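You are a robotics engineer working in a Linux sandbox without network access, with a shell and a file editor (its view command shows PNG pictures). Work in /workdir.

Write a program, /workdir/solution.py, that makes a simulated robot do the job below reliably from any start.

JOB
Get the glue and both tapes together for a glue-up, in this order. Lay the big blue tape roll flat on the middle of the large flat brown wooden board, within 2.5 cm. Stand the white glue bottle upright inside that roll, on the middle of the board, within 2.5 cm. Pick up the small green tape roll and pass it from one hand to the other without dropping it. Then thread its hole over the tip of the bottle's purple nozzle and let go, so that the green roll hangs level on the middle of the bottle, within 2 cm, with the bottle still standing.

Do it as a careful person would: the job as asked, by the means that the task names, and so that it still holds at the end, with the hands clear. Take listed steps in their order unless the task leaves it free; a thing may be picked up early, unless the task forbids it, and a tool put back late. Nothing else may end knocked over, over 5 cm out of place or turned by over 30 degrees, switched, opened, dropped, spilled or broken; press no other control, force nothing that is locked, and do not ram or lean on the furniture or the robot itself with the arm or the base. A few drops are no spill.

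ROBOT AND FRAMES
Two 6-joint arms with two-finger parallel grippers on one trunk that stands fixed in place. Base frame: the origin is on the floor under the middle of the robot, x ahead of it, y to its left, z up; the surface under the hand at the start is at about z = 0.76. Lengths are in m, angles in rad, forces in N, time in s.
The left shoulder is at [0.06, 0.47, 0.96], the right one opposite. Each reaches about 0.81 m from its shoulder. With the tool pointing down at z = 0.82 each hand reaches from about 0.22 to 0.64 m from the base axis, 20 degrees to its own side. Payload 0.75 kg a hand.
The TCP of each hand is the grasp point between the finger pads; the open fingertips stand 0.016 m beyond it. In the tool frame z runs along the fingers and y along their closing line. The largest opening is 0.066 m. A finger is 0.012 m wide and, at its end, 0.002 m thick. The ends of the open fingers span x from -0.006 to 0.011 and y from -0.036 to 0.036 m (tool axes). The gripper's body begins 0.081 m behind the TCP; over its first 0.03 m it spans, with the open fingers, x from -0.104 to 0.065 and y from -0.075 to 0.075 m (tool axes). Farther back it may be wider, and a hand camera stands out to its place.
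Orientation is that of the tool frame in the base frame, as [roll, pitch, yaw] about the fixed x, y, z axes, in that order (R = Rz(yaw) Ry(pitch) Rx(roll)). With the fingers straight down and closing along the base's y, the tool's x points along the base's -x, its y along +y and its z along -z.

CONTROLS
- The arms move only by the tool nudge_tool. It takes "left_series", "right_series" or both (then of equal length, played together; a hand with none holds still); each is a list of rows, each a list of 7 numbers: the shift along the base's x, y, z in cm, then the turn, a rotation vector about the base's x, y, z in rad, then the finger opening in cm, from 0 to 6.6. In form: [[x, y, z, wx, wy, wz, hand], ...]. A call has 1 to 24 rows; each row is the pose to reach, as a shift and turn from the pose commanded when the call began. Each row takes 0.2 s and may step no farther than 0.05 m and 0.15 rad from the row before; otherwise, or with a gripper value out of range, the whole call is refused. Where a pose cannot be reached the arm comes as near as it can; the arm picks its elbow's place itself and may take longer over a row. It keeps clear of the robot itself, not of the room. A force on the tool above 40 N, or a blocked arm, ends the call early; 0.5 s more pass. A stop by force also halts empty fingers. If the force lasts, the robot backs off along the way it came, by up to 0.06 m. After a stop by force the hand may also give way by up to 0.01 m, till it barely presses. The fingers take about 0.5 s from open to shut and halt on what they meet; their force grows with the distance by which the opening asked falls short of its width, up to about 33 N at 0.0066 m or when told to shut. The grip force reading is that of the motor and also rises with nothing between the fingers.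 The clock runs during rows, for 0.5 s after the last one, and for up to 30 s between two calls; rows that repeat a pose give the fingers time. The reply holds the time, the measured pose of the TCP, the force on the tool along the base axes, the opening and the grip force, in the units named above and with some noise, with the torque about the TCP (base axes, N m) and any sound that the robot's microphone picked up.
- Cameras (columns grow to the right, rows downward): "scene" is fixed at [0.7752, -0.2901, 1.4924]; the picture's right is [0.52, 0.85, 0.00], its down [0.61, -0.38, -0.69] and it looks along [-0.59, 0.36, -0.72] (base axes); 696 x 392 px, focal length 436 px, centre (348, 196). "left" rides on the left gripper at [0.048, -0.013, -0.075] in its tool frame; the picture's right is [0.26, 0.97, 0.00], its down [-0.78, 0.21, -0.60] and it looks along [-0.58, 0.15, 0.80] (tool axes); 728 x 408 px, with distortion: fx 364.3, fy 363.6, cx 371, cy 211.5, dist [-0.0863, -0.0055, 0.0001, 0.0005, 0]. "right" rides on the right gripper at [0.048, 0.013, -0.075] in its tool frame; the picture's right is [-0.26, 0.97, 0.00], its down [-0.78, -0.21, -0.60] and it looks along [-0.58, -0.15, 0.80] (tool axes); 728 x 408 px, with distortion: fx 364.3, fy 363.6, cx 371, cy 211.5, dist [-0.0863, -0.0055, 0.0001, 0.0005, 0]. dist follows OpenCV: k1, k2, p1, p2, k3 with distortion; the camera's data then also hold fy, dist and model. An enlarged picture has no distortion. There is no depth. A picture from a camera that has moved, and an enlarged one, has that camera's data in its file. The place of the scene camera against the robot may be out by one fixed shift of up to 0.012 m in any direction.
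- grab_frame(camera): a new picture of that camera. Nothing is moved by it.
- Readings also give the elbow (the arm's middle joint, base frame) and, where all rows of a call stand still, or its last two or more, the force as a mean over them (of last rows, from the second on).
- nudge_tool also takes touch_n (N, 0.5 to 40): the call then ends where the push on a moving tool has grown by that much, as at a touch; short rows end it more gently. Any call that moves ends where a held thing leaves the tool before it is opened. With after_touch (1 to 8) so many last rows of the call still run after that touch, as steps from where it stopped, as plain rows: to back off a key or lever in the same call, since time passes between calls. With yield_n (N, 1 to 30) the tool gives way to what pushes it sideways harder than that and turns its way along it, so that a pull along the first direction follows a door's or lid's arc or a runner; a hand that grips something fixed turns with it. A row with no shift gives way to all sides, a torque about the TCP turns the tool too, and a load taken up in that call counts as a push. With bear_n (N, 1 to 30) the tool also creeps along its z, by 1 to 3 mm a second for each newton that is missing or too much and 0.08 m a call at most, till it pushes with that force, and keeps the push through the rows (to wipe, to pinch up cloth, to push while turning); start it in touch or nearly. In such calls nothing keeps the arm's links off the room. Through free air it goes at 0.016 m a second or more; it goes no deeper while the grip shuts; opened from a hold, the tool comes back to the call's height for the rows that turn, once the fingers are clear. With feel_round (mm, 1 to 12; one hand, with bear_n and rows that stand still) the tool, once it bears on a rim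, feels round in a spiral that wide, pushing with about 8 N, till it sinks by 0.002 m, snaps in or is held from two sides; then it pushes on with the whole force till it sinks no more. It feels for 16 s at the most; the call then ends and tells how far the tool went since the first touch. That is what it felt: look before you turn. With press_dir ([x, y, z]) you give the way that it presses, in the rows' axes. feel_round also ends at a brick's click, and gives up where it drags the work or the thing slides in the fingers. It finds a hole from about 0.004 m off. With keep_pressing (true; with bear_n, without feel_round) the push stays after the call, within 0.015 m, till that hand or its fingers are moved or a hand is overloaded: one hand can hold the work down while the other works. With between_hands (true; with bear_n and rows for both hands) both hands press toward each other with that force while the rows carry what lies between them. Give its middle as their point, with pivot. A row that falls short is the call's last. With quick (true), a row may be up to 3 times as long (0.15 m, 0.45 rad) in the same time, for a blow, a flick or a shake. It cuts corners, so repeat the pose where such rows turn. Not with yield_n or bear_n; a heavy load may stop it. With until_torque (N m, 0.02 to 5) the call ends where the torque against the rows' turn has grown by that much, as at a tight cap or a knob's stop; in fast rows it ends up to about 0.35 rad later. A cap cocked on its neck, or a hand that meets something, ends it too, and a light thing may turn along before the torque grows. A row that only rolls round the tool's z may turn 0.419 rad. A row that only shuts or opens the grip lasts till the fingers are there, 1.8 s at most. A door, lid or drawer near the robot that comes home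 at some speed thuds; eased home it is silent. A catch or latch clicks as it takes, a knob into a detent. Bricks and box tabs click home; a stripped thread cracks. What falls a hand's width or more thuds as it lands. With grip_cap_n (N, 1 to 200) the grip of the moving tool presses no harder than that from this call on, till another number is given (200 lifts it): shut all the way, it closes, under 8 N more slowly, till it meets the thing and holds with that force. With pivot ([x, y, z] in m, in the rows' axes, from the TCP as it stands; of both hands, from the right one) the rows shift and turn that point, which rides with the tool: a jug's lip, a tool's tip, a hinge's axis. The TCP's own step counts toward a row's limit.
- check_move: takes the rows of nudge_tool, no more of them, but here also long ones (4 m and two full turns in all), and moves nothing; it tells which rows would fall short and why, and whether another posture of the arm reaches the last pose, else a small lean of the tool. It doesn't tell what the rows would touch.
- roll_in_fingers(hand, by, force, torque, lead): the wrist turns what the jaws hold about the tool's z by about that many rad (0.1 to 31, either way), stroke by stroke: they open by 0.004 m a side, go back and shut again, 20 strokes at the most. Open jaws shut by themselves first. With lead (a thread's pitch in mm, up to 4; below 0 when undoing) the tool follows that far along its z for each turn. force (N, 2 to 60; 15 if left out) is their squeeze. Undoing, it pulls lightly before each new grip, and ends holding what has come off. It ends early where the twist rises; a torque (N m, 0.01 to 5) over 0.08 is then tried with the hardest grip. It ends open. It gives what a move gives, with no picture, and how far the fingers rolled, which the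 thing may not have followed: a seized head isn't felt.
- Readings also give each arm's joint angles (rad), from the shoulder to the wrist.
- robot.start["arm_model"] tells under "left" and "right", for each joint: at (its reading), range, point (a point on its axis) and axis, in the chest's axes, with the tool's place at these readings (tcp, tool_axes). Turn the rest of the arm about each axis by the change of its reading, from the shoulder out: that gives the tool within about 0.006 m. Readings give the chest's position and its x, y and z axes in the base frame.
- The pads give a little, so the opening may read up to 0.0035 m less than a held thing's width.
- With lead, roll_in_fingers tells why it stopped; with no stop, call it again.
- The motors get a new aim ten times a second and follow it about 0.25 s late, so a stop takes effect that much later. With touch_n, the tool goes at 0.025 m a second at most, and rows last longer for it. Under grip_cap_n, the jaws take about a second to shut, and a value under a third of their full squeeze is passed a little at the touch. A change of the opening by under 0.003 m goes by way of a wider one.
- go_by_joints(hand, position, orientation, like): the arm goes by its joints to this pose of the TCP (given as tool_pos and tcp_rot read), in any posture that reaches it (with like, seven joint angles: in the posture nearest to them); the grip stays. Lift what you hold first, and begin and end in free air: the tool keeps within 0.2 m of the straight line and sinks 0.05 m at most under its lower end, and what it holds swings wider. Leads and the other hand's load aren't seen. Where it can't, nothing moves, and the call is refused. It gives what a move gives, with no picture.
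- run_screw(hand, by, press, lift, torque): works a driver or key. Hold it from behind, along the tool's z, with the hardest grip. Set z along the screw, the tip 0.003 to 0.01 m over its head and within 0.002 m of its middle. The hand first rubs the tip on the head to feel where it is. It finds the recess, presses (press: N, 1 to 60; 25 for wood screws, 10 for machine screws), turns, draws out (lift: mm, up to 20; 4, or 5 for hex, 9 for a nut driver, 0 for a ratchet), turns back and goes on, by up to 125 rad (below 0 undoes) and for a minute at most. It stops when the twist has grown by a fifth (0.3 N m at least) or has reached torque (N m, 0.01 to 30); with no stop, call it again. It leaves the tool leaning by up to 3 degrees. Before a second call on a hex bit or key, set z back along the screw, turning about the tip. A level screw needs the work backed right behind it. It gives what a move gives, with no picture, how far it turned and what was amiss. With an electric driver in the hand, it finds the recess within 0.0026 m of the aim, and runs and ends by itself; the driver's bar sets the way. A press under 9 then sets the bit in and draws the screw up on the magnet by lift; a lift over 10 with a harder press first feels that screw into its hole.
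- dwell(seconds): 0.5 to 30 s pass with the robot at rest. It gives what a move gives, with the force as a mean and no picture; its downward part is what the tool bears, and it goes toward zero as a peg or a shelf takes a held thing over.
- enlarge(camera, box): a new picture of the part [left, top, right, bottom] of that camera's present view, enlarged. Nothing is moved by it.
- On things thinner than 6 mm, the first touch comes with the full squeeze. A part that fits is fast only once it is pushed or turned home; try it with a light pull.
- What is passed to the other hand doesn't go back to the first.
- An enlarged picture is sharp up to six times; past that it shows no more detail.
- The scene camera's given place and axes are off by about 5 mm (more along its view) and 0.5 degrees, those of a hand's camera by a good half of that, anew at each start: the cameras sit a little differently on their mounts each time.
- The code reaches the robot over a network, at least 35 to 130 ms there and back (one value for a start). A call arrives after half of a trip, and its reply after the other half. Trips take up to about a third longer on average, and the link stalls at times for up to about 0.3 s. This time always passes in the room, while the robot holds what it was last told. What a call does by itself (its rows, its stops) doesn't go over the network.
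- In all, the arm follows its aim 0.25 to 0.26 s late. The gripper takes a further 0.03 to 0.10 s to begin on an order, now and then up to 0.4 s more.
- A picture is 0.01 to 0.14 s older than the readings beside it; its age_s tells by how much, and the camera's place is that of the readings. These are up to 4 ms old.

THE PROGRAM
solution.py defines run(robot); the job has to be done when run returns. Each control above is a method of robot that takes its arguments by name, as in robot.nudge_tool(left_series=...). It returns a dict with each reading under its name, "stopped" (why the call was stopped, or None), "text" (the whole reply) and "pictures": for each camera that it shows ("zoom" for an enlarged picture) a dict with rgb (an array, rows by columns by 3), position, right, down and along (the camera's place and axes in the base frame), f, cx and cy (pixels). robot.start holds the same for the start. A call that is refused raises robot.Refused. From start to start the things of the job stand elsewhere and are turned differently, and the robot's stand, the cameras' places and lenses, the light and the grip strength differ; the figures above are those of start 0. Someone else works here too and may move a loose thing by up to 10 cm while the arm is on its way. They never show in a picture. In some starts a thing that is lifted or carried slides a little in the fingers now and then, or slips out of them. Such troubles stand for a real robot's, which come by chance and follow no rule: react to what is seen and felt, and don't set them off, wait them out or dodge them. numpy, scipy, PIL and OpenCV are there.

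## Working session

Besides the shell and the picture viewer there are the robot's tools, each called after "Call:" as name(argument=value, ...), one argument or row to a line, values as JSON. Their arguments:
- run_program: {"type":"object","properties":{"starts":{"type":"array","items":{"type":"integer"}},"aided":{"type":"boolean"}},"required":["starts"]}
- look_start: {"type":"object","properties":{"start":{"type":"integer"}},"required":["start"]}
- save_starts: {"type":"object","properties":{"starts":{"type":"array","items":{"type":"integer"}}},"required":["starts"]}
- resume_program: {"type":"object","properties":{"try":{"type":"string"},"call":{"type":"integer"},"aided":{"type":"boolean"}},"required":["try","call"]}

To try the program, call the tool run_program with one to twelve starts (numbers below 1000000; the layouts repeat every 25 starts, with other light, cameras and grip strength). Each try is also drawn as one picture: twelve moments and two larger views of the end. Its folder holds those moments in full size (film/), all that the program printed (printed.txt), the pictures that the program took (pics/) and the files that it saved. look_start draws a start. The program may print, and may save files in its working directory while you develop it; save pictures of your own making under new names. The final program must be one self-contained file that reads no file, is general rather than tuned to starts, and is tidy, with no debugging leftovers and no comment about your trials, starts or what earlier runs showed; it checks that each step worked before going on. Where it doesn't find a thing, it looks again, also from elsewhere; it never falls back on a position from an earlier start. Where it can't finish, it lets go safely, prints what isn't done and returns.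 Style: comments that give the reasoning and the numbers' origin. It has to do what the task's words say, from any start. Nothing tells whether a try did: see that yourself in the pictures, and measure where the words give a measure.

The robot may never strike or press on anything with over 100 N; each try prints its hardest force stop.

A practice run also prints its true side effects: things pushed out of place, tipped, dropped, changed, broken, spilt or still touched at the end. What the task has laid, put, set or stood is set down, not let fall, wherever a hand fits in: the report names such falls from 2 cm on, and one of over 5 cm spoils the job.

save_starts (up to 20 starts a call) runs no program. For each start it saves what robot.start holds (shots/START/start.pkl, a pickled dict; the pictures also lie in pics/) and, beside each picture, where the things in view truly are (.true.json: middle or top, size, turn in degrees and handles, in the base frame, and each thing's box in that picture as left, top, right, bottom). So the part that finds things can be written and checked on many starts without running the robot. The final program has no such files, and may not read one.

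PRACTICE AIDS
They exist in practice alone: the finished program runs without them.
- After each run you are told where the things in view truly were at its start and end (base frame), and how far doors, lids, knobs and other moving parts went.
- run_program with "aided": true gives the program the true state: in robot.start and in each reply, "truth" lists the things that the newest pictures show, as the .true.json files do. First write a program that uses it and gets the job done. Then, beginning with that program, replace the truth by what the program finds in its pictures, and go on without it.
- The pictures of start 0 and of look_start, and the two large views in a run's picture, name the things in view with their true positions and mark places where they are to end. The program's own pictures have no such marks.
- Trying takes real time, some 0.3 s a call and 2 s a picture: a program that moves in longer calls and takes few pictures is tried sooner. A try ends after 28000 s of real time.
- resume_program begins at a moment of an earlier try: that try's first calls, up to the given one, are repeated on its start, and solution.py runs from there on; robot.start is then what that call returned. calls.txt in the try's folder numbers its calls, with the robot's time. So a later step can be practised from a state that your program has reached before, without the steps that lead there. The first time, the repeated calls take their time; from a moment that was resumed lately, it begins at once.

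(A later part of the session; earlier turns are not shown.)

```bash
cd /workdir && cat dev/src/d_arm.py
```

```text
# ---------------------------------------------------------------------------------------------
# The arms. Lengths and ranges are those of robot.start["arm_model"]: a waist, two pitch joints
# and a wrist whose three axes meet, so the joints for a pose follow in closed form.
# ---------------------------------------------------------------------------------------------

SIDE = {"left": -1.0, "right": 1.0}         # the left arm's waist and rolls count the other way round
SHOULDER = {hand: np.array([0.06, -0.47 * SIDE[hand], 0.96]) for hand in HANDS}
UPPER, BEND = np.hypot(0.05955, 0.3), np.arctan2(0.05955, 0.3)     # the upper arm is cranked
FORE, HAND = 0.3, 0.1997
LOW = np.array([-3.05, -1.81, 0.04, -2.96, -1.83, -2.96])
HIGH = np.array([3.05, 1.22, 3.10, 2.96, 2.19, 2.96])
TOOL_AXES = rot_y(np.pi / 2)                # the tool frame when the hand points straight ahead
FINGERTIP = 0.016                           # how far the fingertips stand beyond the TCP


class Trouble(Exception):
    """A step did not go as planned; the job goes on from whatever is then seen."""


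def links(hand, q):
    """Elbow, wrist and tool pose for the joints q."""
    waist = rot_z(SIDE[hand] * q[0])
    elbow = SHOULDER[hand] + waist @ rot_y(q[1] + BEND) @ (UPPER * UP)
    fore = waist @ rot_y(q[1] + q[2] - np.pi / 2)
    wrist = elbow + FORE * fore[:, 0]
    axes = fore @ rot_x(SIDE[hand] * q[3]) @ rot_y(q[4]) @ rot_x(SIDE[hand] * q[5]) @ TOOL_AXES
    return elbow, wrist, pose(wrist + HAND * axes[:, 2], axes)


def tool_at(hand, q):
    return links(hand, q)[2]


def joints_for(hand, T):
    """The joints for a tool pose, elbow up, with the wrist bent either way; none if out of reach."""
    wrist = T[:3, 3] - HAND * T[:3, 2] - SHOULDER[hand]
    span = norm(wrist)
    if not 0.1 < span < UPPER + FORE - 0.002:
        return []
    shoulder = (np.arctan2(norm(wrist[:2]), wrist[2]) - BEND
                - np.arccos((UPPER ** 2 + span ** 2 - FORE ** 2) / (2 * UPPER * span)))
    elbow = np.pi + BEND - np.arccos((UPPER ** 2 + FORE ** 2 - span ** 2) / (2 * UPPER * FORE))
    M = (rot_z(heading(wrist)) @ rot_y(shoulder + elbow - np.pi / 2)).T @ T[:3, :3] @ TOOL_AXES.T
    return [np.array([SIDE[hand] * heading(wrist), shoulder, elbow, SIDE[hand] * np.arctan2(k * M[1, 0], -k * M[2, 0]),
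                      k * np.arccos(np.clip(M[0, 0], -1, 1)), SIDE[hand] * np.arctan2(k * M[0, 1], k * M[0, 2])])
            for k in (1, -1)]


def tool_axes(azimuth, tilt, spin=0.0):
    """Fingers that lean from straight down toward the azimuth, spun about themselves. With no
    spin they close level and the camera is on the low side."""
    return rot_z(azimuth) @ rot_y(np.pi / 2 - tilt) @ rot_x(spin) @ TOOL_AXES


def dense(corners):
    """Postures on the straight lines between the corners, 0.12 rad apart at most."""
    return [corners[0]] + [q for a, b in zip(corners, corners[1:])
                           for q in np.linspace(a, b, int(np.abs(b - a).max() / 0.12) + 2)[1:]]


def dead_band(hand, q):
    """How far each joint's aim lies from the joint while it moves down and while it moves up:
    sag and friction, in mrad, measured against the levers of upper arm, forearm and hand."""
    upper, fore = UPPER * np.sin(q[1] + BEND), FORE * np.sin(q[1] + q[2])
    tool = HAND * tool_at(hand, q)[:3, 2] @ rot_z(SIDE[hand] * q[0])[:, 0]
    down = [-2.7, -15.2 - 91.6 * upper - 42.9 * fore - 16.1 * tool, -0.4 - 47.9 * fore - 5.4 * tool, -4, -3 - 17 * tool, -4]
    up = [2.7, -2 - 20 * upper + 5 * fore, 7 - 23.9 * fore - 3.7 * tool, 4, 4 - 19 * tool, 4]
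    return np.array([down, up]) * 1e-3


def finger_distance(p, opening):
    """Distance to the fingers, in the tool frame: wedges that thicken outward from their tips."""
    back, out = FINGERTIP - p[..., 2], np.abs(p[..., 1]) - opening / 2
    grown = np.clip(back, 0, 0.1)
    return outside(np.maximum(-back, back - 0.1), np.maximum(-out, 0.82 * (out - np.minimum(0.003 + 0.7 * grown, 0.036))),
                   np.abs(p[..., 0] - 0.002) - 0.005 - 0.17 * grown)


# Balls (x, y, z, radius in the tool frame) that fill the gripper's body as it is described:
# the rail, the block on the -x side, the camera and the wrist.
BODY_BALLS = np.array([[x, y, -0.096, 0.021] for x in (-0.014, 0.014) for y in (-0.056, -0.02, 0.02, 0.056)]
                      + [[-0.055, 0, -0.112, 0.028], [-0.08, 0, -0.108, 0.03], [0.048, 0.013, -0.088, 0.02],
                         [0.048, -0.013, -0.088, 0.02], [0, 0, -0.13, 0.036], [0, 0, -0.165, 0.036]])


def finger_balls(opening):
    return np.array([[0.002, side * (opening / 2 + out), z, radius] for side in (-1, 1) for out, z, radius in
                     ((0.003, 0.011, 0.005), (0.007, 0.0, 0.008), (0.012, -0.015, 0.012), (0.017, -0.036, 0.018),
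                      (0.017, -0.062, 0.018))])


class Arm:
    """One arm. Its true joints differ from its readings by `offset`, and its true tool pose from
    that of the true joints by the small move `rest`; pictures keep both up to date. Postures
    outside this class are always true joints."""

    def __init__(self, robot, hand):
        self.robot, self.hand = robot, hand
        self.offset, self.rest = np.zeros(6), np.zeros(6)
        self.bias = np.zeros((2, 6))        # what the load and this arm's friction add to the dead band's edges
        self.grip = OPEN                    # the opening last asked for
        self.take(robot.start)
        self.aim = self.read.copy()         # the joints of the pose that the robot was last told

    def take(self, reply):
        joints = np.delete(reply[self.hand + "_joint angles"], 2)     # the third of the seven is no joint
        self.read_pose = pose(reply[self.hand + "_tool_pos"],
                              Rotation.from_euler("xyz", reply[self.hand + "_tcp_rot"]).as_matrix())
        # The tool's position reads more steadily than the joints do, so it sets the first three.
        for _ in range(2):
            slip = self.read_pose[:3, 3] - tool_at(self.hand, joints)[:3, 3]
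            joints[:3] += np.linalg.lstsq(self.jacobian(joints)[:3, :3], slip, rcond=0.05)[0]
        self.read, self.width = joints, reply[self.hand + "_width"]

    @property
    def q(self):
        return self.read + self.offset

    def tool(self, q=None):
        return moved(tool_at(self.hand, self.q if q is None else q), self.rest)

    def jacobian(self, q):
        T = tool_at(self.hand, q)
        return np.stack([move_between(T, tool_at(self.hand, q + 1e-5 * e)) for e in np.eye(6)], 1) / 1e-5

    def calibrate(self, T, change):
        """Makes the model agree with the seen tool pose, of which `change` in the joints is a part."""
        self.offset = self.offset + change
        self.rest = move_between(tool_at(self.hand, self.q), T)

    def postures(self, T):
        return [q for q in joints_for(self.hand, moved(T, -self.rest)) if self.margins(q).min() > 0]

    def margins(self, q):
        return np.minimum(q - self.offset - LOW, HIGH - q + self.offset)

    def line(self, q, *goals, step=0.02):
        """The postures along straight lines from q through the tool poses, or None if the arm
        cannot follow them without a jump."""
        path = [q]
        for goal in goals:
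            start = self.tool(path[-1])
            move = move_between(start, goal)
            count = int(max(norm(move[:3]) / step, norm(move[3:]) / (4 * step))) + 1
            for share in np.arange(1, count + 1) / count:
                near = [q for q in self.postures(moved(start, share * move)) if np.abs(q - path[-1]).max() < 0.3 + 5 * step]
                if not near:
                    return None
                path.append(near[0])
        return path

    def balls(self, q, opening):
        """Balls that fill the fingers, the gripper's body and the arm's links, in the base frame."""
        elbow, wrist, _ = links(self.hand, q)
        hand = np.vstack([finger_balls(opening), BODY_BALLS])
        rods = np.vstack([np.linspace(wrist, elbow, 8), np.linspace(elbow, SHOULDER[self.hand], 7)[1:]])
        return np.vstack([np.c_[to_world(self.tool(q), hand[:, :3]), hand[:, 3]], np.c_[rods, np.full(len(rods), 0.04)]])

    def send(self, aims):
        """Plays joint aims as rows of nudge_tool, none of them over its limits of 5 cm and 0.15 rad."""
        poses = []
        for before, aim in zip([self.aim, *aims], aims):
            move = move_between(tool_at(self.hand, before), tool_at(self.hand, aim))
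            count = int(max(norm(move[:3]) / 0.04, norm(move[3:]) / 0.12)) + 1
            poses += list(np.linspace(before, aim, count + 1)[1:])
        for first in range(0, len(poses), 24):
            start, chunk = tool_at(self.hand, self.aim), poses[first:first + 24]
            rows = [(np.r_[move_between(start, tool_at(self.hand, aim)), self.grip] * [100, 100, 100, 1, 1, 1, 100])
                    .round(5).tolist() for aim in chunk]
            self.call(self.robot.nudge_tool, chunk[-1], **{self.hand + "_series": rows})

    def call(self, control, aim, **arguments):
        try:
            reply = control(**arguments)
        except self.robot.Refused as refusal:
            raise Trouble(f"the {self.hand} arm refused a move: {refusal}") from refusal
        self.aim = aim
        self.take(reply)
        if reply["stopped"]:
            raise self.halted(f"stopped: {reply['stopped']}")

    def halted(self, why):
        """After a move that ended early, the aim is about where the arm has got to."""
        self.aim = self.read + dead_band(self.hand, self.read).mean(0)
        return Trouble(f"the {self.hand} arm {why}")

    def follow(self, path, speed):
        """Moves along postures, easing in and out. Each joint is aimed past its goal by the edge
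        of its dead band, which brings the tool to within a millimetre or two."""
        path = np.array(path) - self.offset
        moves = [(move_between(tool_at(self.hand, a), tool_at(self.hand, b)), b - a) for a, b in zip(path, path[1:])]
        # A radian of the tool's turn takes as long as 0.2 m, and one of a single joint as 0.15 m.
        way = np.cumsum([0] + [max(norm(m[:3]), 0.2 * norm(m[3:]), 0.15 * np.abs(step).max(), 1e-6) for m, step in moves])
        count = int(1.5 * way[-1] / (0.2 * speed)) + 2
        shares = (1 - np.cos(np.pi * np.arange(1, count + 1) / count)) / 2
        at, aim, aims, sense = self.read, self.aim, [], np.zeros(6)
        for q in np.stack([np.interp(shares * way[-1], way, joint) for joint in path.T], 1):
            driven = np.abs(q - at) > 0.001
            down, up = dead_band(self.hand, q) + self.bias
            sense = np.where(driven, np.sign(q - at), sense)
            aim, at = np.where(driven, q + np.where(sense > 0, up, down), aim), np.where(driven, q, at)
            aims.append(aim)
        self.send(aims + [aim])
        miss = at - self.read
        if np.abs(miss).max() > 0.15:
            raise self.halted("did not follow its path")
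        # Half of a miss goes to the edge that was used, and a quarter to the other: a load shifts both.
        self.bias = np.clip(self.bias + miss * np.abs(sense) * np.where([sense < 0, sense > 0], 0.5, 0.25), -0.015, 0.015)

    def glide(self, *goals, speed=0.06):
        path = self.line(self.q, *goals, step=0.01)
        if path is None:
            raise Trouble(f"the {self.hand} arm cannot reach its goal from here")
        self.follow(path, speed)

    def sweep(self, corners, speed):
        """Goes straight in joint space from corner to corner."""
        with suppress(Trouble):
            self.jump(self.aim)                 # rows only add to the robot's aim; this sets it anew
        for bent_up, part in itertools.groupby(corners, key=lambda q: q[4] > 0):
            part = list(part)
            if bent_up != (self.q[4] > 0):      # rows would stall where the wrist is straight
                self.jump(part[0] - self.offset)
            self.follow(dense([self.q, *part]), speed)

    def jump(self, aim):
        T = tool_at(self.hand, aim)
        self.call(self.robot.go_by_joints, aim, hand=self.hand, position=T[:3, 3].tolist(),
                  orientation=roll_pitch_yaw(T), like=np.insert(aim, 2, 0).tolist())

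    def fingers(self, opening):
        """Sets the opening, with rows that stand still to give the fingers their second."""
        self.grip, self.bias = float(np.clip(opening, 0, OPEN)), np.zeros((2, 6))
        self.send([self.aim] * 5)
```

```bash
cd /workdir && cat dev/src/e_world.py
```

```text
# ---------------------------------------------------------------------------------------------
# What is known of the world: one pose each for the scene camera, the hands and the things,
# with a common covariance that moves widen and pictures narrow.
# ---------------------------------------------------------------------------------------------

# The robot's own stand, as measured on it: the plate that bears the arms, their feet and the mast.
PLATE_Z = 0.8325
PLATE_LOW, PLATE_HIGH = (-0.26, -0.62, BENCH_Z), (0.16, 0.62, PLATE_Z)
FOOT_LOW, FOOT_HIGH = (-0.15, 0.39, PLATE_Z), (0.13, 0.55, 0.92)        # of the left arm
MAST = np.array([[-0.21, 0.0, 0.84], [-0.21, 0.0, 1.6]])

# How far the true joints lie off their readings (rad); this stays much the same during a job.
JOINT_SPREAD = np.array([0.012, 0.012, 0.012, 0.045, 0.035, 0.045])

# Straight edges of the open fingers as the left camera sees them (tool frame, mm; mirrored for
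# the right), each with the finger on its right, and how much each counts.
FINGER_EDGES = np.array([[[12.8, -58.6, -19.5], [7.6, -36.3, 17.4]], [[6.7, -33.8, 18.4], [-1.1, -33.7, 18.4]],
                         [[-0.6, -32.7, 9.0], [-6.1, -32.8, -47.6]], [[-12.8, 33.7, -35.2], [-2.0, 33.1, 10.0]],
                         [[-0.7, 34.6, 18.7], [6.0, 34.5, 18.6]], [[8.3, 37.4, 17.3], [6.2, 65.9, -8.2]]]) / 1000
FINGER_WEIGHTS = (1, 0.5, 1, 1, 0.5, 1)


def stand_distance(p):
    mirrored = np.c_[p[:, 0], np.abs(p[:, 1]), p[:, 2]]
    return np.min([box_distance(p, PLATE_LOW, PLATE_HIGH), box_distance(mirrored, FOOT_LOW, FOOT_HIGH),
                   rod_distance(p, *MAST, 0.035)], 0)


def ball_distance(p, balls):
    return (norm(p[:, None] - balls[:, :3]) - balls[:, 3]).min(1)


def spreads(across=0.0, height=0.0, tilt=0.0, turn=0.0):
    """Standard deviations of a pose: in m across and in height, in degrees of tilt and of turn."""
    return np.array([across, across, height, tilt * DEG, tilt * DEG, turn * DEG])


def mount_shift(hand, mount, views):
    """How far a hand camera sits off its given mount, from where the dark open fingers show.
    In the mean of views from different places the fingers stay sharp while the room fades."""
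    mirror = np.array([1, -SIDE[hand], 1])
    shift = np.zeros(3)
    for half, step, blur in ((10, 1, 2.5), (1.25, 0.25, 1.2)):
        shade = np.log(cv2.GaussianBlur(np.mean([view.rgb for view in views], (0, 3)), (0, 0), blur) + 0.08)
        slope = np.dstack(np.gradient(shade)[::-1]).astype(np.float32)
        shifts = shift + np.array(list(itertools.product(np.arange(-half, half + step / 2, step), repeat=3))) / 1000
        score = 0
        for edge, weight in zip(FINGER_EDGES * mirror, FINGER_WEIGHTS):
            pixels, _ = views[0].project(mount, np.linspace(*edge, 20) - shifts[:, None])
            dx, dy = (pixels[:, -1] - pixels[:, 0]).mean(0) * mirror[1]
            score = score + weight * np.tanh(sample(slope, pixels) @ [dy, -dx] / np.hypot(dx, dy) * 6 * blur).mean(1)
        shift = shifts[score.argmax()]
    return shift


class World:
    def __init__(self, robot):
        self.robot = robot
        self.arms = {hand: Arm(robot, hand) for hand in HANDS}
        self.lenses = robot.start["pictures"]
        self.poses = {"scene": camera_pose(self.lenses["scene"])}
        self.mounts = {"scene": np.eye(4)}
        self.finger_views = {hand: [] for hand in HANDS}
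        self.covariance = 1e-8 * np.eye(6 * len(UNKNOWNS))
        self.held = {}                      # thing: the hand that carries it
        self.lost = set(SHAPES)             # the things that have yet to be found
        self.synced = {}                    # hand: its joint readings and their levers when last carried forward
        # The scene camera's spread is its stated error.
        self.put("scene", self.poses["scene"], spreads(0.009, 0.009, 0.5, 0.5))
        for hand, arm in self.arms.items():
            self.mounts[hand] = inverse(arm.read_pose) @ camera_pose(self.lenses[hand])
            self.synced[hand] = arm.read, arm.jacobian(arm.q)
            self.put(hand, arm.tool(), spreads(0.004, 0.004, 0.6, 0.6))
            self.loosen_joints(hand, 1.0)

    def things(self):
        return [name for name in SHAPES if name in self.poses and name not in self.lost]

    def load(self, hand):
        return [name for name in self.held if self.held[name] == hand]

    def put(self, name, T, spread):
        """Sets a body's pose anew, apart from all that was known of it."""
        self.poses[name] = T
        self.covariance[SLOT[name]] = self.covariance[:, SLOT[name]] = 0
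        self.covariance[SLOT[name], SLOT[name]] = np.diag(spread ** 2)

    def loosen(self, name, spread, about=None):
        """Allows for an unseen move of a body, with all that it carries, about a point."""
        about = self.poses[name][:3, 3] if about is None else about
        G = np.zeros((len(self.covariance), 6))
        for body in [name] + self.load(name):
            G[SLOT[body]] = lever(self.poses[body][:3, 3] - about)
        self.covariance = self.covariance + G * spread ** 2 @ G.T

    def loosen_joints(self, hand, share):
        """Allows for an arm's joints lying further off their readings, by a share of what is usual."""
        G = np.zeros((len(self.covariance), 6))
        G[SLOT[hand + " joints"]] = np.eye(6)
        for body in [hand] + self.load(hand):
            G[SLOT[body]] = lever((self.poses[body] - self.poses[hand])[:3, 3]) @ self.synced[hand][1]
        self.covariance = self.covariance + G * (share * JOINT_SPREAD) ** 2 @ G.T

    def sync(self):
        """Carries the hands, what they hold and their doubts forward to the newest readings."""
        for hand, arm in self.arms.items():
            (read, levers), old, new = self.synced[hand], self.poses[hand], arm.tool()
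            self.synced[hand] = arm.read, arm.jacobian(arm.q)
            same, F = np.eye(len(self.covariance)), np.eye(len(self.covariance))
            F[SLOT[hand], SLOT[hand + " joints"]] = self.synced[hand][1] - levers
            for thing in self.load(hand):
                in_hand = same[SLOT[thing]] - lever((self.poses[thing] - old)[:3, 3]) @ same[SLOT[hand]]
                self.poses[thing] = new @ np.linalg.inv(old) @ self.poses[thing]
                F[SLOT[thing]] = (lever((self.poses[thing] - new)[:3, 3]) @ F[SLOT[hand]]
                                  + np.kron(np.eye(2), new[:3, :3] @ old[:3, :3].T) @ in_hand)
            self.poses[hand], self.covariance = new, F @ self.covariance @ F.T
            # What the joints' offsets leave unexplained is about 4 mm and half a degree on a long move.
            share = min(norm(arm.read - read) / 1.5, 1.0)
            self.loosen(hand, share * spreads(0.004, 0.004, 0.6, 0.6))
            self.loosen_joints(hand, 0.15 * share)

    def calibrate_mount(self, hand):
        """Adds a view of the open fingers to those that tell how a hand's camera sits."""
        self.finger_views[hand].append(self.photograph(hand))
        given = self.finger_views[hand][0].mount
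        self.mounts[hand] = shifted(given, mount_shift(hand, given, self.finger_views[hand]))

    def photograph(self, camera, points=None):
        """An enlarged picture of the part of a camera's view that holds the points (or of all of
        it); None if they are out of its sight, or too far from a hand. Enlarged pictures are sharp and free of distortion."""
        lens = self.lenses[camera]
        size = np.array(lens["rgb"].shape[1::-1], float)
        low, high = np.zeros(2), size
        if points is not None:
            p = to_local(self.poses[camera] @ self.mounts[camera], points)
            if p[:, 2].max() < 0.02 or (camera in HANDS and norm(p).min() > 0.8):
                return None
            plane = np.clip(p[:, :2] / np.maximum(p[:, 2:], 0.02), -1.2, 1.2)
            pixels = [lens["cx"], lens["cy"]] + lens["f"] * plane * (1 + lens.get("dist", [0])[0] * norm(plane)[:, None] ** 2)
            low, high = np.maximum(pixels.min(0), low), np.minimum(pixels.max(0), high)
            if (high - low).min() < 12:
                return None
            half = size / 2 * max(((high - low) / size).max(), 1 / 6)       # sharp up to six times
            middle = np.clip((low + high) / 2, half, size - half)
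            low, high = middle - half, middle + half
        reply = self.robot.enlarge(camera=camera, box=np.r_[low, high].round().astype(int).tolist())
        return View(reply["pictures"]["zoom"], camera, self.mounts[camera])

    def views_of(self, names):
        points = []
        for name in names:
            shape = SHAPES[name]
            r = shape.radius + 0.012
            points.append(to_world(self.poses[name], np.array(list(itertools.product((-r, r), (-r, r), (-0.01, shape.height + 0.01))))))
        views = [self.photograph(camera, np.vstack(points)) for camera in ("scene", *HANDS)]
        return [view for view in views if view]

    def solids(self, poses, view, name):
        """Distance functions of whatever may stand between a camera and a thing."""
        solids = [stand_distance]
        solids += [lambda p, other=other: SHAPES[other].distance(to_local(poses[other], p))
                   for other in self.things() if other != name]
        for hand, arm in self.arms.items():
            solids.append(lambda p, arm=arm: finger_distance(to_local(poses[arm.hand], p), arm.width) - 0.001)
            if hand != view.carrier:
                solids.append(lambda p, balls=arm.balls(arm.q, arm.width)[10:]: ball_distance(p, balls))
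        sight = np.linspace(to_world(poses[name], UP * SHAPES[name].height / 2), view.camera(poses)[:3, 3], 30)
        size = np.hypot(SHAPES[name].radius, SHAPES[name].height / 2)
        return [solid for solid in solids if (solid(sight) - np.linspace(size, 0, 30)).min() < 0.02]

    def accept(self, poses, covariance):
        """Takes fitted poses over; the joints' offsets follow as far as they are bound up with them."""
        seen = np.r_[tuple(SLOT[name] for name in poses)]
        change = np.concatenate([move_between(self.poses[name], T) for name, T in poses.items()])
        change = self.covariance[:, seen] @ np.linalg.solve(self.covariance[np.ix_(seen, seen)], change)
        self.poses, self.covariance = dict(poses), (covariance + covariance.T) / 2
        for hand, arm in self.arms.items():
            arm.calibrate(poses[hand], change[SLOT[hand + " joints"]])

    def note_drops(self):
        """Fingers that have shut to under 4 mm hold none of the things any more."""
        self.sync()
        for name in [name for name, hand in self.held.items() if self.arms[hand].width < 0.004]:
            del self.held[name]
            self.lost.add(name)

    def look(self, *names, afresh=False):
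        """Measures all that the three cameras show around the named things (with none named,
        around all); afresh, it allows that someone has moved them. One that is not where it
        was is sought; Trouble if a named one is not found."""
        self.note_drops()
        for name in self.lost.intersection(names):
            raise Trouble(f"the {LABELS[name]} is lost")
        self.loosen("scene", spreads(0.0002, 0.0002, 0.01, 0.01))
        for hand in HANDS:
            self.loosen(hand, spreads(0.0005, 0.0005, 0.2, 0.2))
        for name in self.things():
            if name in self.held:           # it may have slid or turned between the fingers
                self.loosen(name, spreads(0.002, 0.002, 3, 3), self.poses[self.held[name]][:3, 3])
            elif afresh and name in (names or SHAPES):
                self.loosen(name, spreads(0.018, 0.0001, 0.05, 10))
            else:
                self.loosen(name, spreads(0.001, 0.0001, 0.05, 1))

        views = self.views_of(names or self.things())
        poses, covariance, support = fit(self.poses, self.covariance, views, self.things(), self.solids)
        gone = [name for name in self.things() if missing(support, name, name in names)]
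        # A thing that has swung between the fingers still shows half of its outline where it was.
        swung = [name for name in self.held if name not in gone and not clear(support, name)]
        for name in gone + swung:
            if not self.search(name) and name in names and name in gone:
                self.lost |= {name} - set(self.held)
                raise Trouble(f"the {LABELS[name]} is not where it was")
        if gone + swung:
            views = self.views_of(names or self.things())
            poses, covariance, support = fit(self.poses, self.covariance, views, self.things(), self.solids)
        # If one view misses a thing that another shows clearly, a hand may be elsewhere than thought.
        for hand in HANDS:
            if any(possible > max(40, 2.2 * found) and clear(support, name) and hand in (view.carrier, self.held.get(name))
                   for (view, name), (found, possible) in support.items()):
                before = self.covariance
                self.loosen_joints(hand, 1.5)
                second = fit(self.poses, self.covariance, views, self.things(), self.solids)
                if sum(second[2].values())[0] > sum(support.values())[0] + 40:
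                    poses, covariance, support = second
                else:
                    self.covariance = before
        self.accept(poses, covariance)

    def search(self, name, views=None):
        """Seeks a thing in the whole of all views; each guess is tried on enlarged pictures, first
        as resting squarely, then as askew. True if it is found."""
        self.sync()
        before = dict(self.poses), self.covariance.copy()
        for T, squarely in self.guesses(name, views):
            self.put(name, T, spreads(0.015))
            close_ups = self.views_of([name])
            for spread in [spreads(0.015, 0.0005, 0.2, 20)] * squarely + [spreads(0.015, 0.01, 15, 20)]:
                self.put(name, T, spread)
                poses, covariance, support = fit(self.poses, self.covariance, close_ups, [name], self.solids)
                if clear(support, name):
                    self.accept(poses, covariance)
                    self.lost.discard(name)
                    return True
            self.poses, self.covariance = dict(before[0]), before[1].copy()
        return False

    def search_lost(self):
        """True if no thing is lost any more. The board comes first, since the others may lie on it."""
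        views = self.lost and [self.photograph(camera) for camera in ("scene", *HANDS)]
        return all([self.search(name, views) for name in ("board", "blue", "bottle", "green") if name in self.lost])

    def guesses(self, name, views):
        """Poses that a thing may have, the likeliest first, and whether it would rest on something flat."""
        if name in self.held:               # it can only have swung about the fingers' closing line
            hand, T = self.poses[self.held[name]], self.poses[name]
            swings = {angle: hand @ pose(axes=rot_y(angle)) @ inverse(hand) @ T for angle in np.arange(-4, 5) * 22 * DEG}
            yield from ((swings[angle], False) for angle in sorted(swings, key=lambda a: abs(a) + 0.5 * lean(swings[a])))
            return
        views = views or [self.photograph(camera) for camera in ("scene", *HANDS)]
        last, shape = self.poses.get(name), SHAPES[name]
        bottle = self.poses["bottle"] if name == "green" and "bottle" in self.things() else None
        on_bottle = bottle is not None and last is not None and norm((bottle - last)[:2, 3]) < 0.05
        if on_bottle:
            yield bottle @ pose(UP * GREEN_SEAT), False
        yield from ((T, True) for T in self.candidates(name, views, shape.upright))
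        if on_bottle:                       # caught on the nozzle, it leans by some 35 degrees on the cap's edge
            yield from ((bottle @ turn @ pose((0.008, 0, 0.157), rot_y(35 * DEG)), False) for turn in stances(6, 2 * np.pi))
        if last is not None:
            yield last, False
            yield from ((T, True) for T in self.candidates(name, views, shape.fallen))

    def floor(self, name, point):
        """The height of what a thing would rest on at a point."""
        tops = [BENCH_Z] + [PLATE_Z] * (box_distance(np.r_[point[:2], BENCH_Z], PLATE_LOW, PLATE_HIGH) <= 0).item()
        for other in BASES[name] & set(self.things()) - set(self.held):
            top = self.poses[other][2, 3] + SHAPES[other].height
            if SHAPES[other].distance(to_local(self.poses[other], np.r_[point[:2], top])) < 0.005:
                tops.append(top)
        return max(tops)

    def candidates(self, name, views, stances):
        """The three places with a thing's colour where its shape, in one of the stances, fits best."""
        shape, ranked = SHAPES[name], []
        levels = [BENCH_Z, PLATE_Z] + [self.poses[other][2, 3] + SHAPES[other].height for other in BASES[name] & set(self.things())]
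        for view, level, stance in itertools.product(views, levels, stances):
            camera, mark = view.camera(self.poses), to_world(stance, shape.mark)
            eye = camera[:3, 3]

            def under(pixels):
                rays = np.c_[(pixels - view.centre) / view.f, np.ones(len(pixels))] @ camera[:3, :3].T
                return eye + rays * (level + mark[2] - eye[2]) / np.minimum(rays[:, 2:], -1e-6) - mark

            spots = under(np.argwhere(view.colour(shape.colour)[::2, ::2] > 0.5)[:, ::-1] * 2)
            spots = spots[np.minimum(*(norm(spots - SHOULDER[hand]) for hand in HANDS)) < 1.0]
            cells, counts = np.unique((spots[:, :2] / 0.04).round(), axis=0, return_counts=True)
            for cell, count in zip(cells * 0.04, counts):
                pixel, depth = view.project(camera, np.r_[cell, level] + mark)
                # The board fills whole cells; a roll or a cap has 1 square cm of colour in one at least.
                if count * (2 * depth / view.f) ** 2 < (6e-4 if name == "board" else 1e-4):
                    continue
                if level > BENCH_Z and max(self.floor(name, cell + step) for step in oval(0.03, 0.03, 0, count=6)[:, :2]) < level:
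                    continue
                shift, score = match(view, {**self.poses, name: shifted(stance, np.r_[cell, level])}, name, 0.035 * view.f / depth, 0.003)
                spot = under(pixel + shift[None])[0]
                ranked.append((score - 0.2 * (abs(self.floor(name, spot) - level) > 0.001), shifted(stance, spot)))
        best = []
        for score, T in sorted(ranked, key=lambda entry: -entry[0]):
            if score > 0.3 and all(norm(T[:3, 3] - other[:3, 3]) > 0.05 for other in best):
                best.append(T)
        return best[:3]


def clear(support, name):
    """Whether some view shows a thing beyond doubt."""
    return any(thing == name and found > max(0.65 * possible, 25) for (_, thing), (found, possible) in support.items())


def missing(support, name, needed):
    """Whether the views that should show a thing do not. One that is needed must be in some view."""
    found, possible = sum((counts for (_, thing), counts in support.items() if thing == name), np.zeros(2))
    return not clear(support, name) and (found < max(0.45 * possible, 8) if needed else possible > max(40, 3 * found))
```

```bash
cd /workdir && cat dev/src/f_plan.py
```

```text
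# ---------------------------------------------------------------------------------------------
# Planning: every thing that is carried is round where it is held, so a grasp may be turned about
# the thing's axis, at the pick and again at the goal. All turns are tried, and weighed by how
# easy they are on the arm and how much room they leave.
# ---------------------------------------------------------------------------------------------

TURNS = np.arange(24) * 15 * DEG
CLUTTER_Z = BENCH_Z + 0.05      # the brush and the cloth stay under this; they are not sought
OVER_NOZZLE = 0.072             # this far over its seat, the green roll clears the nozzle by 18 mm
RELAY_COST = 25                 # weighs an extra pick and placing like a joint that is almost at its stop


class Grasp:
    """The tool's pose in a thing's frame, where it comes from, the opening it comes with, the
    width it should close on, and how far off it may be."""

    def __init__(self, tool, entry, opening, width, cost=0.0, play=0.004):
        self.tool, self.entry, self.opening, self.width, self.cost, self.play = tool, entry, opening, width, cost, play

    def turned(self, angle):
        R = rot_z(angle)
        return Grasp(pose(axes=R) @ self.tool, R @ self.entry, self.opening, self.width, self.cost, self.play)

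    def stations(self, T):
        """Tool poses on the way to a thing at T: where the camera sees it whole and a hand that is
        2 cm off still misses it, just short of it, and around it. A thing that leans by under
        10 degrees is come at as if it were level; the fingers set it so as they shut."""
        if lean(T) < 10 * DEG:
            T = shifted(levelled(T), (T - levelled(T))[:3, :3] @ to_world(self.tool, FINGERTIP * UP))
        near = shifted(self.tool, self.entry)
        return [T @ shifted(near, -0.07 * near[:3, 2]), T @ near, T @ self.tool]


def wall_grasps(roll):
    """One finger in the hole, one outside, the tips 4 mm over the roll's underside. The hand may
    lean along the wall to reach farther."""
    thickness = roll.radius - roll.hole
    for tilt, side in itertools.product(np.array([0, 15, 30, 45]) * DEG, (1, -1)):
        place = [roll.wall, -side * 0.006 * np.sin(tilt), 0.004 + FINGERTIP * np.cos(tilt) + 0.005 * np.sin(tilt)]
        yield Grasp(pose(place, tool_axes(side * np.pi / 2, tilt)), UP * (roll.height + 0.012),
                    thickness + 0.7 * roll.hole + 0.008, thickness, (tilt / 0.5) ** 2)


def cap_grasps(bottle):
    """Across the stiff cap: the bottle then hangs plumb and is not squeezed."""
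    for tilt, spin in itertools.product(np.array([30, 45, 60, 75]) * DEG, (0, np.pi)):
        axes = tool_axes(0, tilt, spin)
        place = UP * bottle.cap[:2, 0].mean() - (0.002 + 0.004 * np.cos(tilt)) * axes[:, 2] - 0.002 * axes[:, 0]
        yield Grasp(pose(place, axes), -0.045 * axes[:, 2], OPEN, 2 * bottle.cap[0, 1], ((tilt - 1.0) / 0.4) ** 2)


def face_grasps(roll, gap=0.013):
    """From the side, with a gap to each of the two flat faces, the tips 2.5 mm short of the hole:
    this leaves the hole free for the cap. It needs room on both sides of the roll."""
    for spin in (np.pi / 2, -np.pi / 2):
        axes = tool_axes(0, np.pi / 2, spin)
        place = np.array([-roll.hole - 0.0025 - FINGERTIP, 0, roll.height / 2]) - 0.002 * axes[:, 0]
        yield Grasp(pose(place, axes), -0.025 * axes[:, 2], roll.height + 2 * gap, roll.height, play=gap / 3)


def rim_grasps(roll):
    """Across the whole green roll, which leaves the hole free too and works on the bench. The
    fingers have only 2 mm to spare, so they come in level and guide the roll between them."""
    for tilt, spin in itertools.product(np.array([30, 45]) * DEG, (0, np.pi)):
        axes = tool_axes(0, tilt, spin)
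        place = UP * (0.005 + 0.005 * np.sin(tilt)) + (0.004 - FINGERTIP) * axes[:, 2] + UP * 0.004 * np.cos(tilt)
        yield Grasp(pose(place, axes), np.array([-0.035, 0, 0]), OPEN, 2 * roll.radius, cost=12, play=0.0015)


def askew(bottle, tool):
    """Grows as a hand comes at the bottle other than square on to one of its broad faces."""
    return (tool[:3, 2] @ bottle[:3, 0] / 0.2) ** 2


def strain(arm, q):
    """Grows as a joint nears its stop, the elbow gets straight or the two rolls get in line: there
    the arm could not make the corrections that the pictures will ask for."""
    short = np.r_[0.4 - arm.margins(q), 1.4 * (BEND + 0.75 - q[2]), 0.5 - abs(q[4])]
    return ((np.maximum(short, 0) / 0.15) ** 2).sum()


def ball_gap(balls, others):
    return (ball_distance(balls[:, :3], others) - balls[:, 3]).min()


def sight_gap(eye, point, balls):
    return (rod_distance(balls[:, :3], point, eye, 0) - balls[:, 3]).min()


class Planner:
    def __init__(self, world):
        self.world = world

    def room(self, balls, touched=(), gone=()):
        """The least gap between an arm's balls and the stand, the bench or a thing. The fingers
        (the first ten balls) may meet what is `touched`; what is `gone` counts for nothing."""
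        poses, hand = self.world.poses, balls[:-6]
        gaps = [(stand_distance(hand[:, :3]) - hand[:, 3]).min(), (hand[10:, 2] - hand[10:, 3]).min() - BENCH_Z - 0.02]
        for name in self.world.things():
            if name not in gone:
                part = hand[10:] if name in touched else hand
                gaps.append((SHAPES[name].distance(to_local(poses[name], part[:, :3])) - part[:, 3]).min())
        return min(gaps)

    def options(self, arm, stations, opening, touched=(), gone=(), watched=None):
        """(cost, postures) for each way in which the arm can pass through the tool poses."""
        for q in arm.postures(stations[0]):
            chain = [q]
            for T in stations[1:]:
                chain += [p for p in arm.postures(T) if np.abs(p - chain[-1]).max() < 1.0][:1]
            if len(chain) < len(stations):
                continue
            balls = [arm.balls(q, opening) for q in chain]
            room = min(self.room(b, touched, gone) for b in balls)
            if room > 0.001:
                over_clutter = (balls[-1][10:, 2] - balls[-1][10:, 3]).min() - CLUTTER_Z
                cost = (max(strain(arm, q) for q in chain) + (max(0.03 - room, 0) / 0.008) ** 2
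                        + (max(0.025 - over_clutter, 0) / 0.015) ** 2 + 0.1 * (chain[-1][3:] ** 2).sum())
                if watched is not None:
                    cost += 3 * ramp(sight_gap(self.world.poses["scene"][:3, 3], watched, balls[-1][10:]), 0.04, 0.0)
                yield cost, chain

    def picks(self, arm, name, grasp, T=None):
        """(cost, postures, turned grasp) for a thing, cheapest first."""
        gone = () if T is None else (name,)
        T = self.world.poses[name] if T is None else T
        found = [(cost + grasp.cost, chain, turned) for turned in map(grasp.turned, TURNS)
                 for cost, chain in self.options(arm, turned.stations(T), turned.opening, (name,), gone)]
        return sorted(found, key=lambda option: option[0])

    def placings(self, arm, name, grip, site, hover):
        """(cost, postures) for bringing a thing, level, from `hover` over a site down on to it,
        with the tool at `grip` in the thing's frame; cheapest first."""
        found = []
        for turn in TURNS:
            T = pose(site, rot_z(turn)) @ grip
            found += self.options(arm, [shifted(T, UP * hover), T], 0.04, SHAPES, (name,), site + UP * 0.02)
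        return sorted(found, key=lambda option: option[0])

    def threadings(self, arm, site):
        """(cost, tool pose) for each way in which an arm can put the green roll on a site."""
        return [(cost, arm.tool(chain[-1])) for grasp in face_grasps(SHAPES["green"])
                for cost, chain in self.placings(arm, "green", grasp.tool, site, OVER_NOZZLE)]

    def passing(self, site):
        """The easiest way to get the green roll on to a site: the arm that picks it up, its grasp
        and postures, and the arm that puts it on. If only one arm reaches both the roll and the
        site, that one does both, and first lays the roll where the other can pick it up."""
        arms, plans = list(self.world.arms.values()), []
        ends = [(min([cost for cost, _ in self.threadings(arm, site)], default=np.inf), arm) for arm in arms]
        for giver, grasp in itertools.product(arms, wall_grasps(SHAPES["green"])):
            for (first, chain, turned), (second, taker) in itertools.product(self.picks(giver, "green", grasp)[:1], ends):
                plans.append((first + second + RELAY_COST * (giver is taker), giver, turned, chain, taker))
        cost, *plan = min(plans, key=lambda plan: plan[0], default=[np.inf])
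        if cost == np.inf:
            raise Trouble("the arms cannot bring the green roll to the bottle")
        return plan

    def transfer(self, name, grasps, site, hover, arms, awkward):
        """The best (arm, grasp, postures at the pick, postures at the site) for moving a thing.
        awkward(thing's pose, tool's pose) is what the way that they face at the site costs."""
        plans = []
        for arm, grasp in itertools.product(arms, grasps):
            picks = self.picks(arm, name, grasp)[:12]
            for second, end in self.placings(arm, name, grasp.tool, site, hover)[:12] if picks else []:
                tool = arm.tool(end[-1])
                plans += [(first + second + 0.3 * np.abs(start[-1] - end[0]).sum() + awkward(tool @ inverse(turned.tool), tool),
                           arm, turned, start, end) for first, start, turned in picks]
        for _, arm, grasp, start, end in sorted(plans, key=lambda plan: plan[0])[:200]:
            if name != "bottle" or next(self.level_ways(arm, start[-1], end[0]), None):
                return arm, grasp, start, end
        raise Trouble(f"no free arm can bring the {LABELS[name]} to its place")

    @staticmethod
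    def level_ways(arm, start, goal):
        """Ways up, across and down that do not tip what is carried, the lowest first."""
        a, b = arm.tool(start), arm.tool(goal)
        for rise in (0.0, 0.02, 0.05, 0.1, 0.15, 0.2):
            z = max(a[2, 3], b[2, 3]) + rise
            path = arm.line(start, shifted(a, UP * (z - a[2, 3])), shifted(b, UP * (z - b[2, 3])), b)
            if path and np.abs(path[-1] - goal).max() < 0.1 and min(abs(q[4]) for q in path) > 0.15:
                yield path

    @staticmethod
    def joint_ways(arm, start, goal):
        """Ways that are straight in joint space, the arm more and more raised. Where the wrist
        has to bend the other way, it does so alone, in a short leg of its own."""
        shoulder, wrist = np.eye(6)[[1, 4]]
        for first, last in ((0, 0), (0.25, 0), (0, 0.25), (0.25, 0.25), (0.6, 0.25), (0.25, 0.6), (0.6, 0.6), (1.0, 1.0)):
            a, b = start - first * shoulder, goal - last * shoulder
            flip = [a + (b - a) * a[4] / (a[4] - b[4]) + 0.3 * np.sign(q[4]) * wrist for q in (a, b) if a[4] * b[4] < 0]
            if min(arm.margins(a)[1], arm.margins(b)[1]) > 0.05:
                yield [start, a, *flip, b, goal]

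    def gap(self, arm, q):
        """The least gap in a posture, for the arm and its load, also to the other arm and the clutter."""
        world, other = self.world, self.world.arms[OTHER[arm.hand]]
        load, others, balls, T = world.load(arm.hand), other.balls(other.q, other.width), arm.balls(q, arm.width), arm.tool(q)
        gaps = [self.room(balls, gone=load), ball_gap(balls, others), T[2, 3] - FINGERTIP - CLUTTER_Z + 0.02]
        for name in load:
            corners = np.vstack([part for _, part in SHAPES[name].parts])[::4]
            points = to_world(T @ inverse(world.poses[arm.hand]) @ world.poses[name], corners)
            gaps += [points[:, 2].min() - CLUTTER_Z + 0.02, stand_distance(points).min(), ball_distance(points, others).min()]
            gaps += [SHAPES[thing].distance(to_local(world.poses[thing], points)).min() for thing in world.things() if thing != name]
        return min(gaps)

    def way(self, arm, goals):
        """A way with 3 cm of room to the first of the postures that has one, else the roomiest.
        Near its ends, which may be tight by design, the gaps count for more."""
        load, best = self.world.load(arm.hand), (0.008, None)
        for goal in goals:
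            ends = [arm.tool(q)[:3, 3] for q in (arm.q, goal)]
            for way in itertools.chain(self.level_ways(arm, arm.q, goal) if load else (),
                                       self.joint_ways(arm, arm.q, goal) if load != ["bottle"] else ()):
                room = min(self.gap(arm, q) + max(0.03 - 0.5 * norm(arm.tool(q)[:3, 3] - ends).min(), 0) for q in dense(way))
                if room > 0.03:
                    return way
                best = max(best, (room, way), key=lambda option: option[0])
        if best[1] is None:
            raise Trouble(f"the {arm.hand} arm finds no clear way")
        return best[1]

    def perches(self, arm, site, busy):
        """The best postures from which an idle arm's camera sees a site, out of the way of the other arm's
        postures `busy` and out of the scene camera's sight of the things."""
        other, eye, found = self.world.arms[OTHER[arm.hand]], self.world.poses["scene"][:3, 3], []
        others, last = np.vstack([other.balls(q, OPEN) for q in busy]), other.balls(busy[-1], 0.03)[10:]
        toward = heading(site - SHOULDER[arm.hand])
        for swing, out, z in itertools.product(np.arange(-75, 76, 25) * DEG, (0.24, 0.32, 0.42), (1.06, 1.16)):
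            place = np.r_[SHOULDER[arm.hand][:2], z] + rot_z(toward + swing)[:, 0] * out
            # The free part of the picture lies 25 degrees off the fingers' direction.
            tilt = np.arctan2(norm((site - place)[:2]), z - site[2]) - 25 * DEG
            for q in arm.postures(pose(place, tool_axes(heading(site - place), tilt))):
                balls = arm.balls(q, OPEN)
                room = min(self.room(balls), ball_gap(balls, others))
                hides = sum(ramp(sight_gap(eye, point, balls), 0.08, 0.02) for point in
                            [site, site] + [self.world.poses[name][:3, 3] for name in self.world.things()])
                # Two cameras fix a place best when they look at it from different sides.
                alike = ((place - site) @ (eye - site) / norm(place - site) / norm(eye - site)) ** 2
                found.append((strain(arm, q) + (max(0.1 - room, 0) / 0.015) ** 2 + 2 * hides + 4 * alike
                              + 6 * ramp(sight_gap(place, site, last), 0.06, 0.0) + 3 * norm(place - site)
                              + 0.3 * np.abs(q - arm.q).sum(), q))
        return [q for _, q in sorted(found, key=lambda option: option[0])[:6]]

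    def meeting(self, giver, taker, site):
        """Where and how the green roll changes hands: (giver's posture, taker's postures, grasp).
        It stays near where it was picked up, so that there is something under it."""
        T, plans = self.world.poses["green"], []
        grip = inverse(T) @ giver.tool()
        way = ((site + SHOULDER[taker.hand]) / 2 - T[:3, 3]) * [1, 1, 0]
        grasps = [(grasp, sorted([(cost + askew(self.world.poses["bottle"], taker.tool(chain[-1])), chain) for cost, chain
                                  in self.placings(taker, "green", grasp.tool, site, OVER_NOZZLE)], key=lambda option: option[0]))
                  for grasp in face_grasps(SHAPES["green"])]
        for distance, rise in itertools.product((0, 0.08, 0.16, 0.24, 0.32), (0.10, 0.16)):
            place = T[:3, 3] + way / norm(way) * distance + UP * rise
            offers = [(cost, chain[0], turn) for turn in TURNS[::2] for cost, chain in
                      self.options(giver, [pose(place, rot_z(turn)) @ grip], 0.04, gone=("green",))]
            for grasp, placings in grasps:
                takes = self.picks(taker, "green", grasp, pose(place))[:5] if placings else []
                for (first, q, turn), (second, chain, turned) in itertools.product(offers, takes):
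                    gap = ball_gap(taker.balls(chain[-1], grasp.opening), giver.balls(q, 0.03))
                    body_gap = ball_gap(taker.balls(chain[-1], grasp.opening)[10:], giver.balls(q, 0.03)[10:])
                    cost = (first + second + placings[0][0] + 5 * distance + 10 * rise + (max(0.012 - gap, 0) / 0.003) ** 2
                            + (max(0.05 - body_gap, 0) / 0.012) ** 2 + 0.3 * np.abs(chain[-1] - placings[0][1][0]).sum())
                    plans.append((cost, q, chain, turned.turned(-turn)))
        if not plans:
            raise Trouble("the hands find no place to meet")
        return min(plans, key=lambda plan: plan[0])[1:]
```

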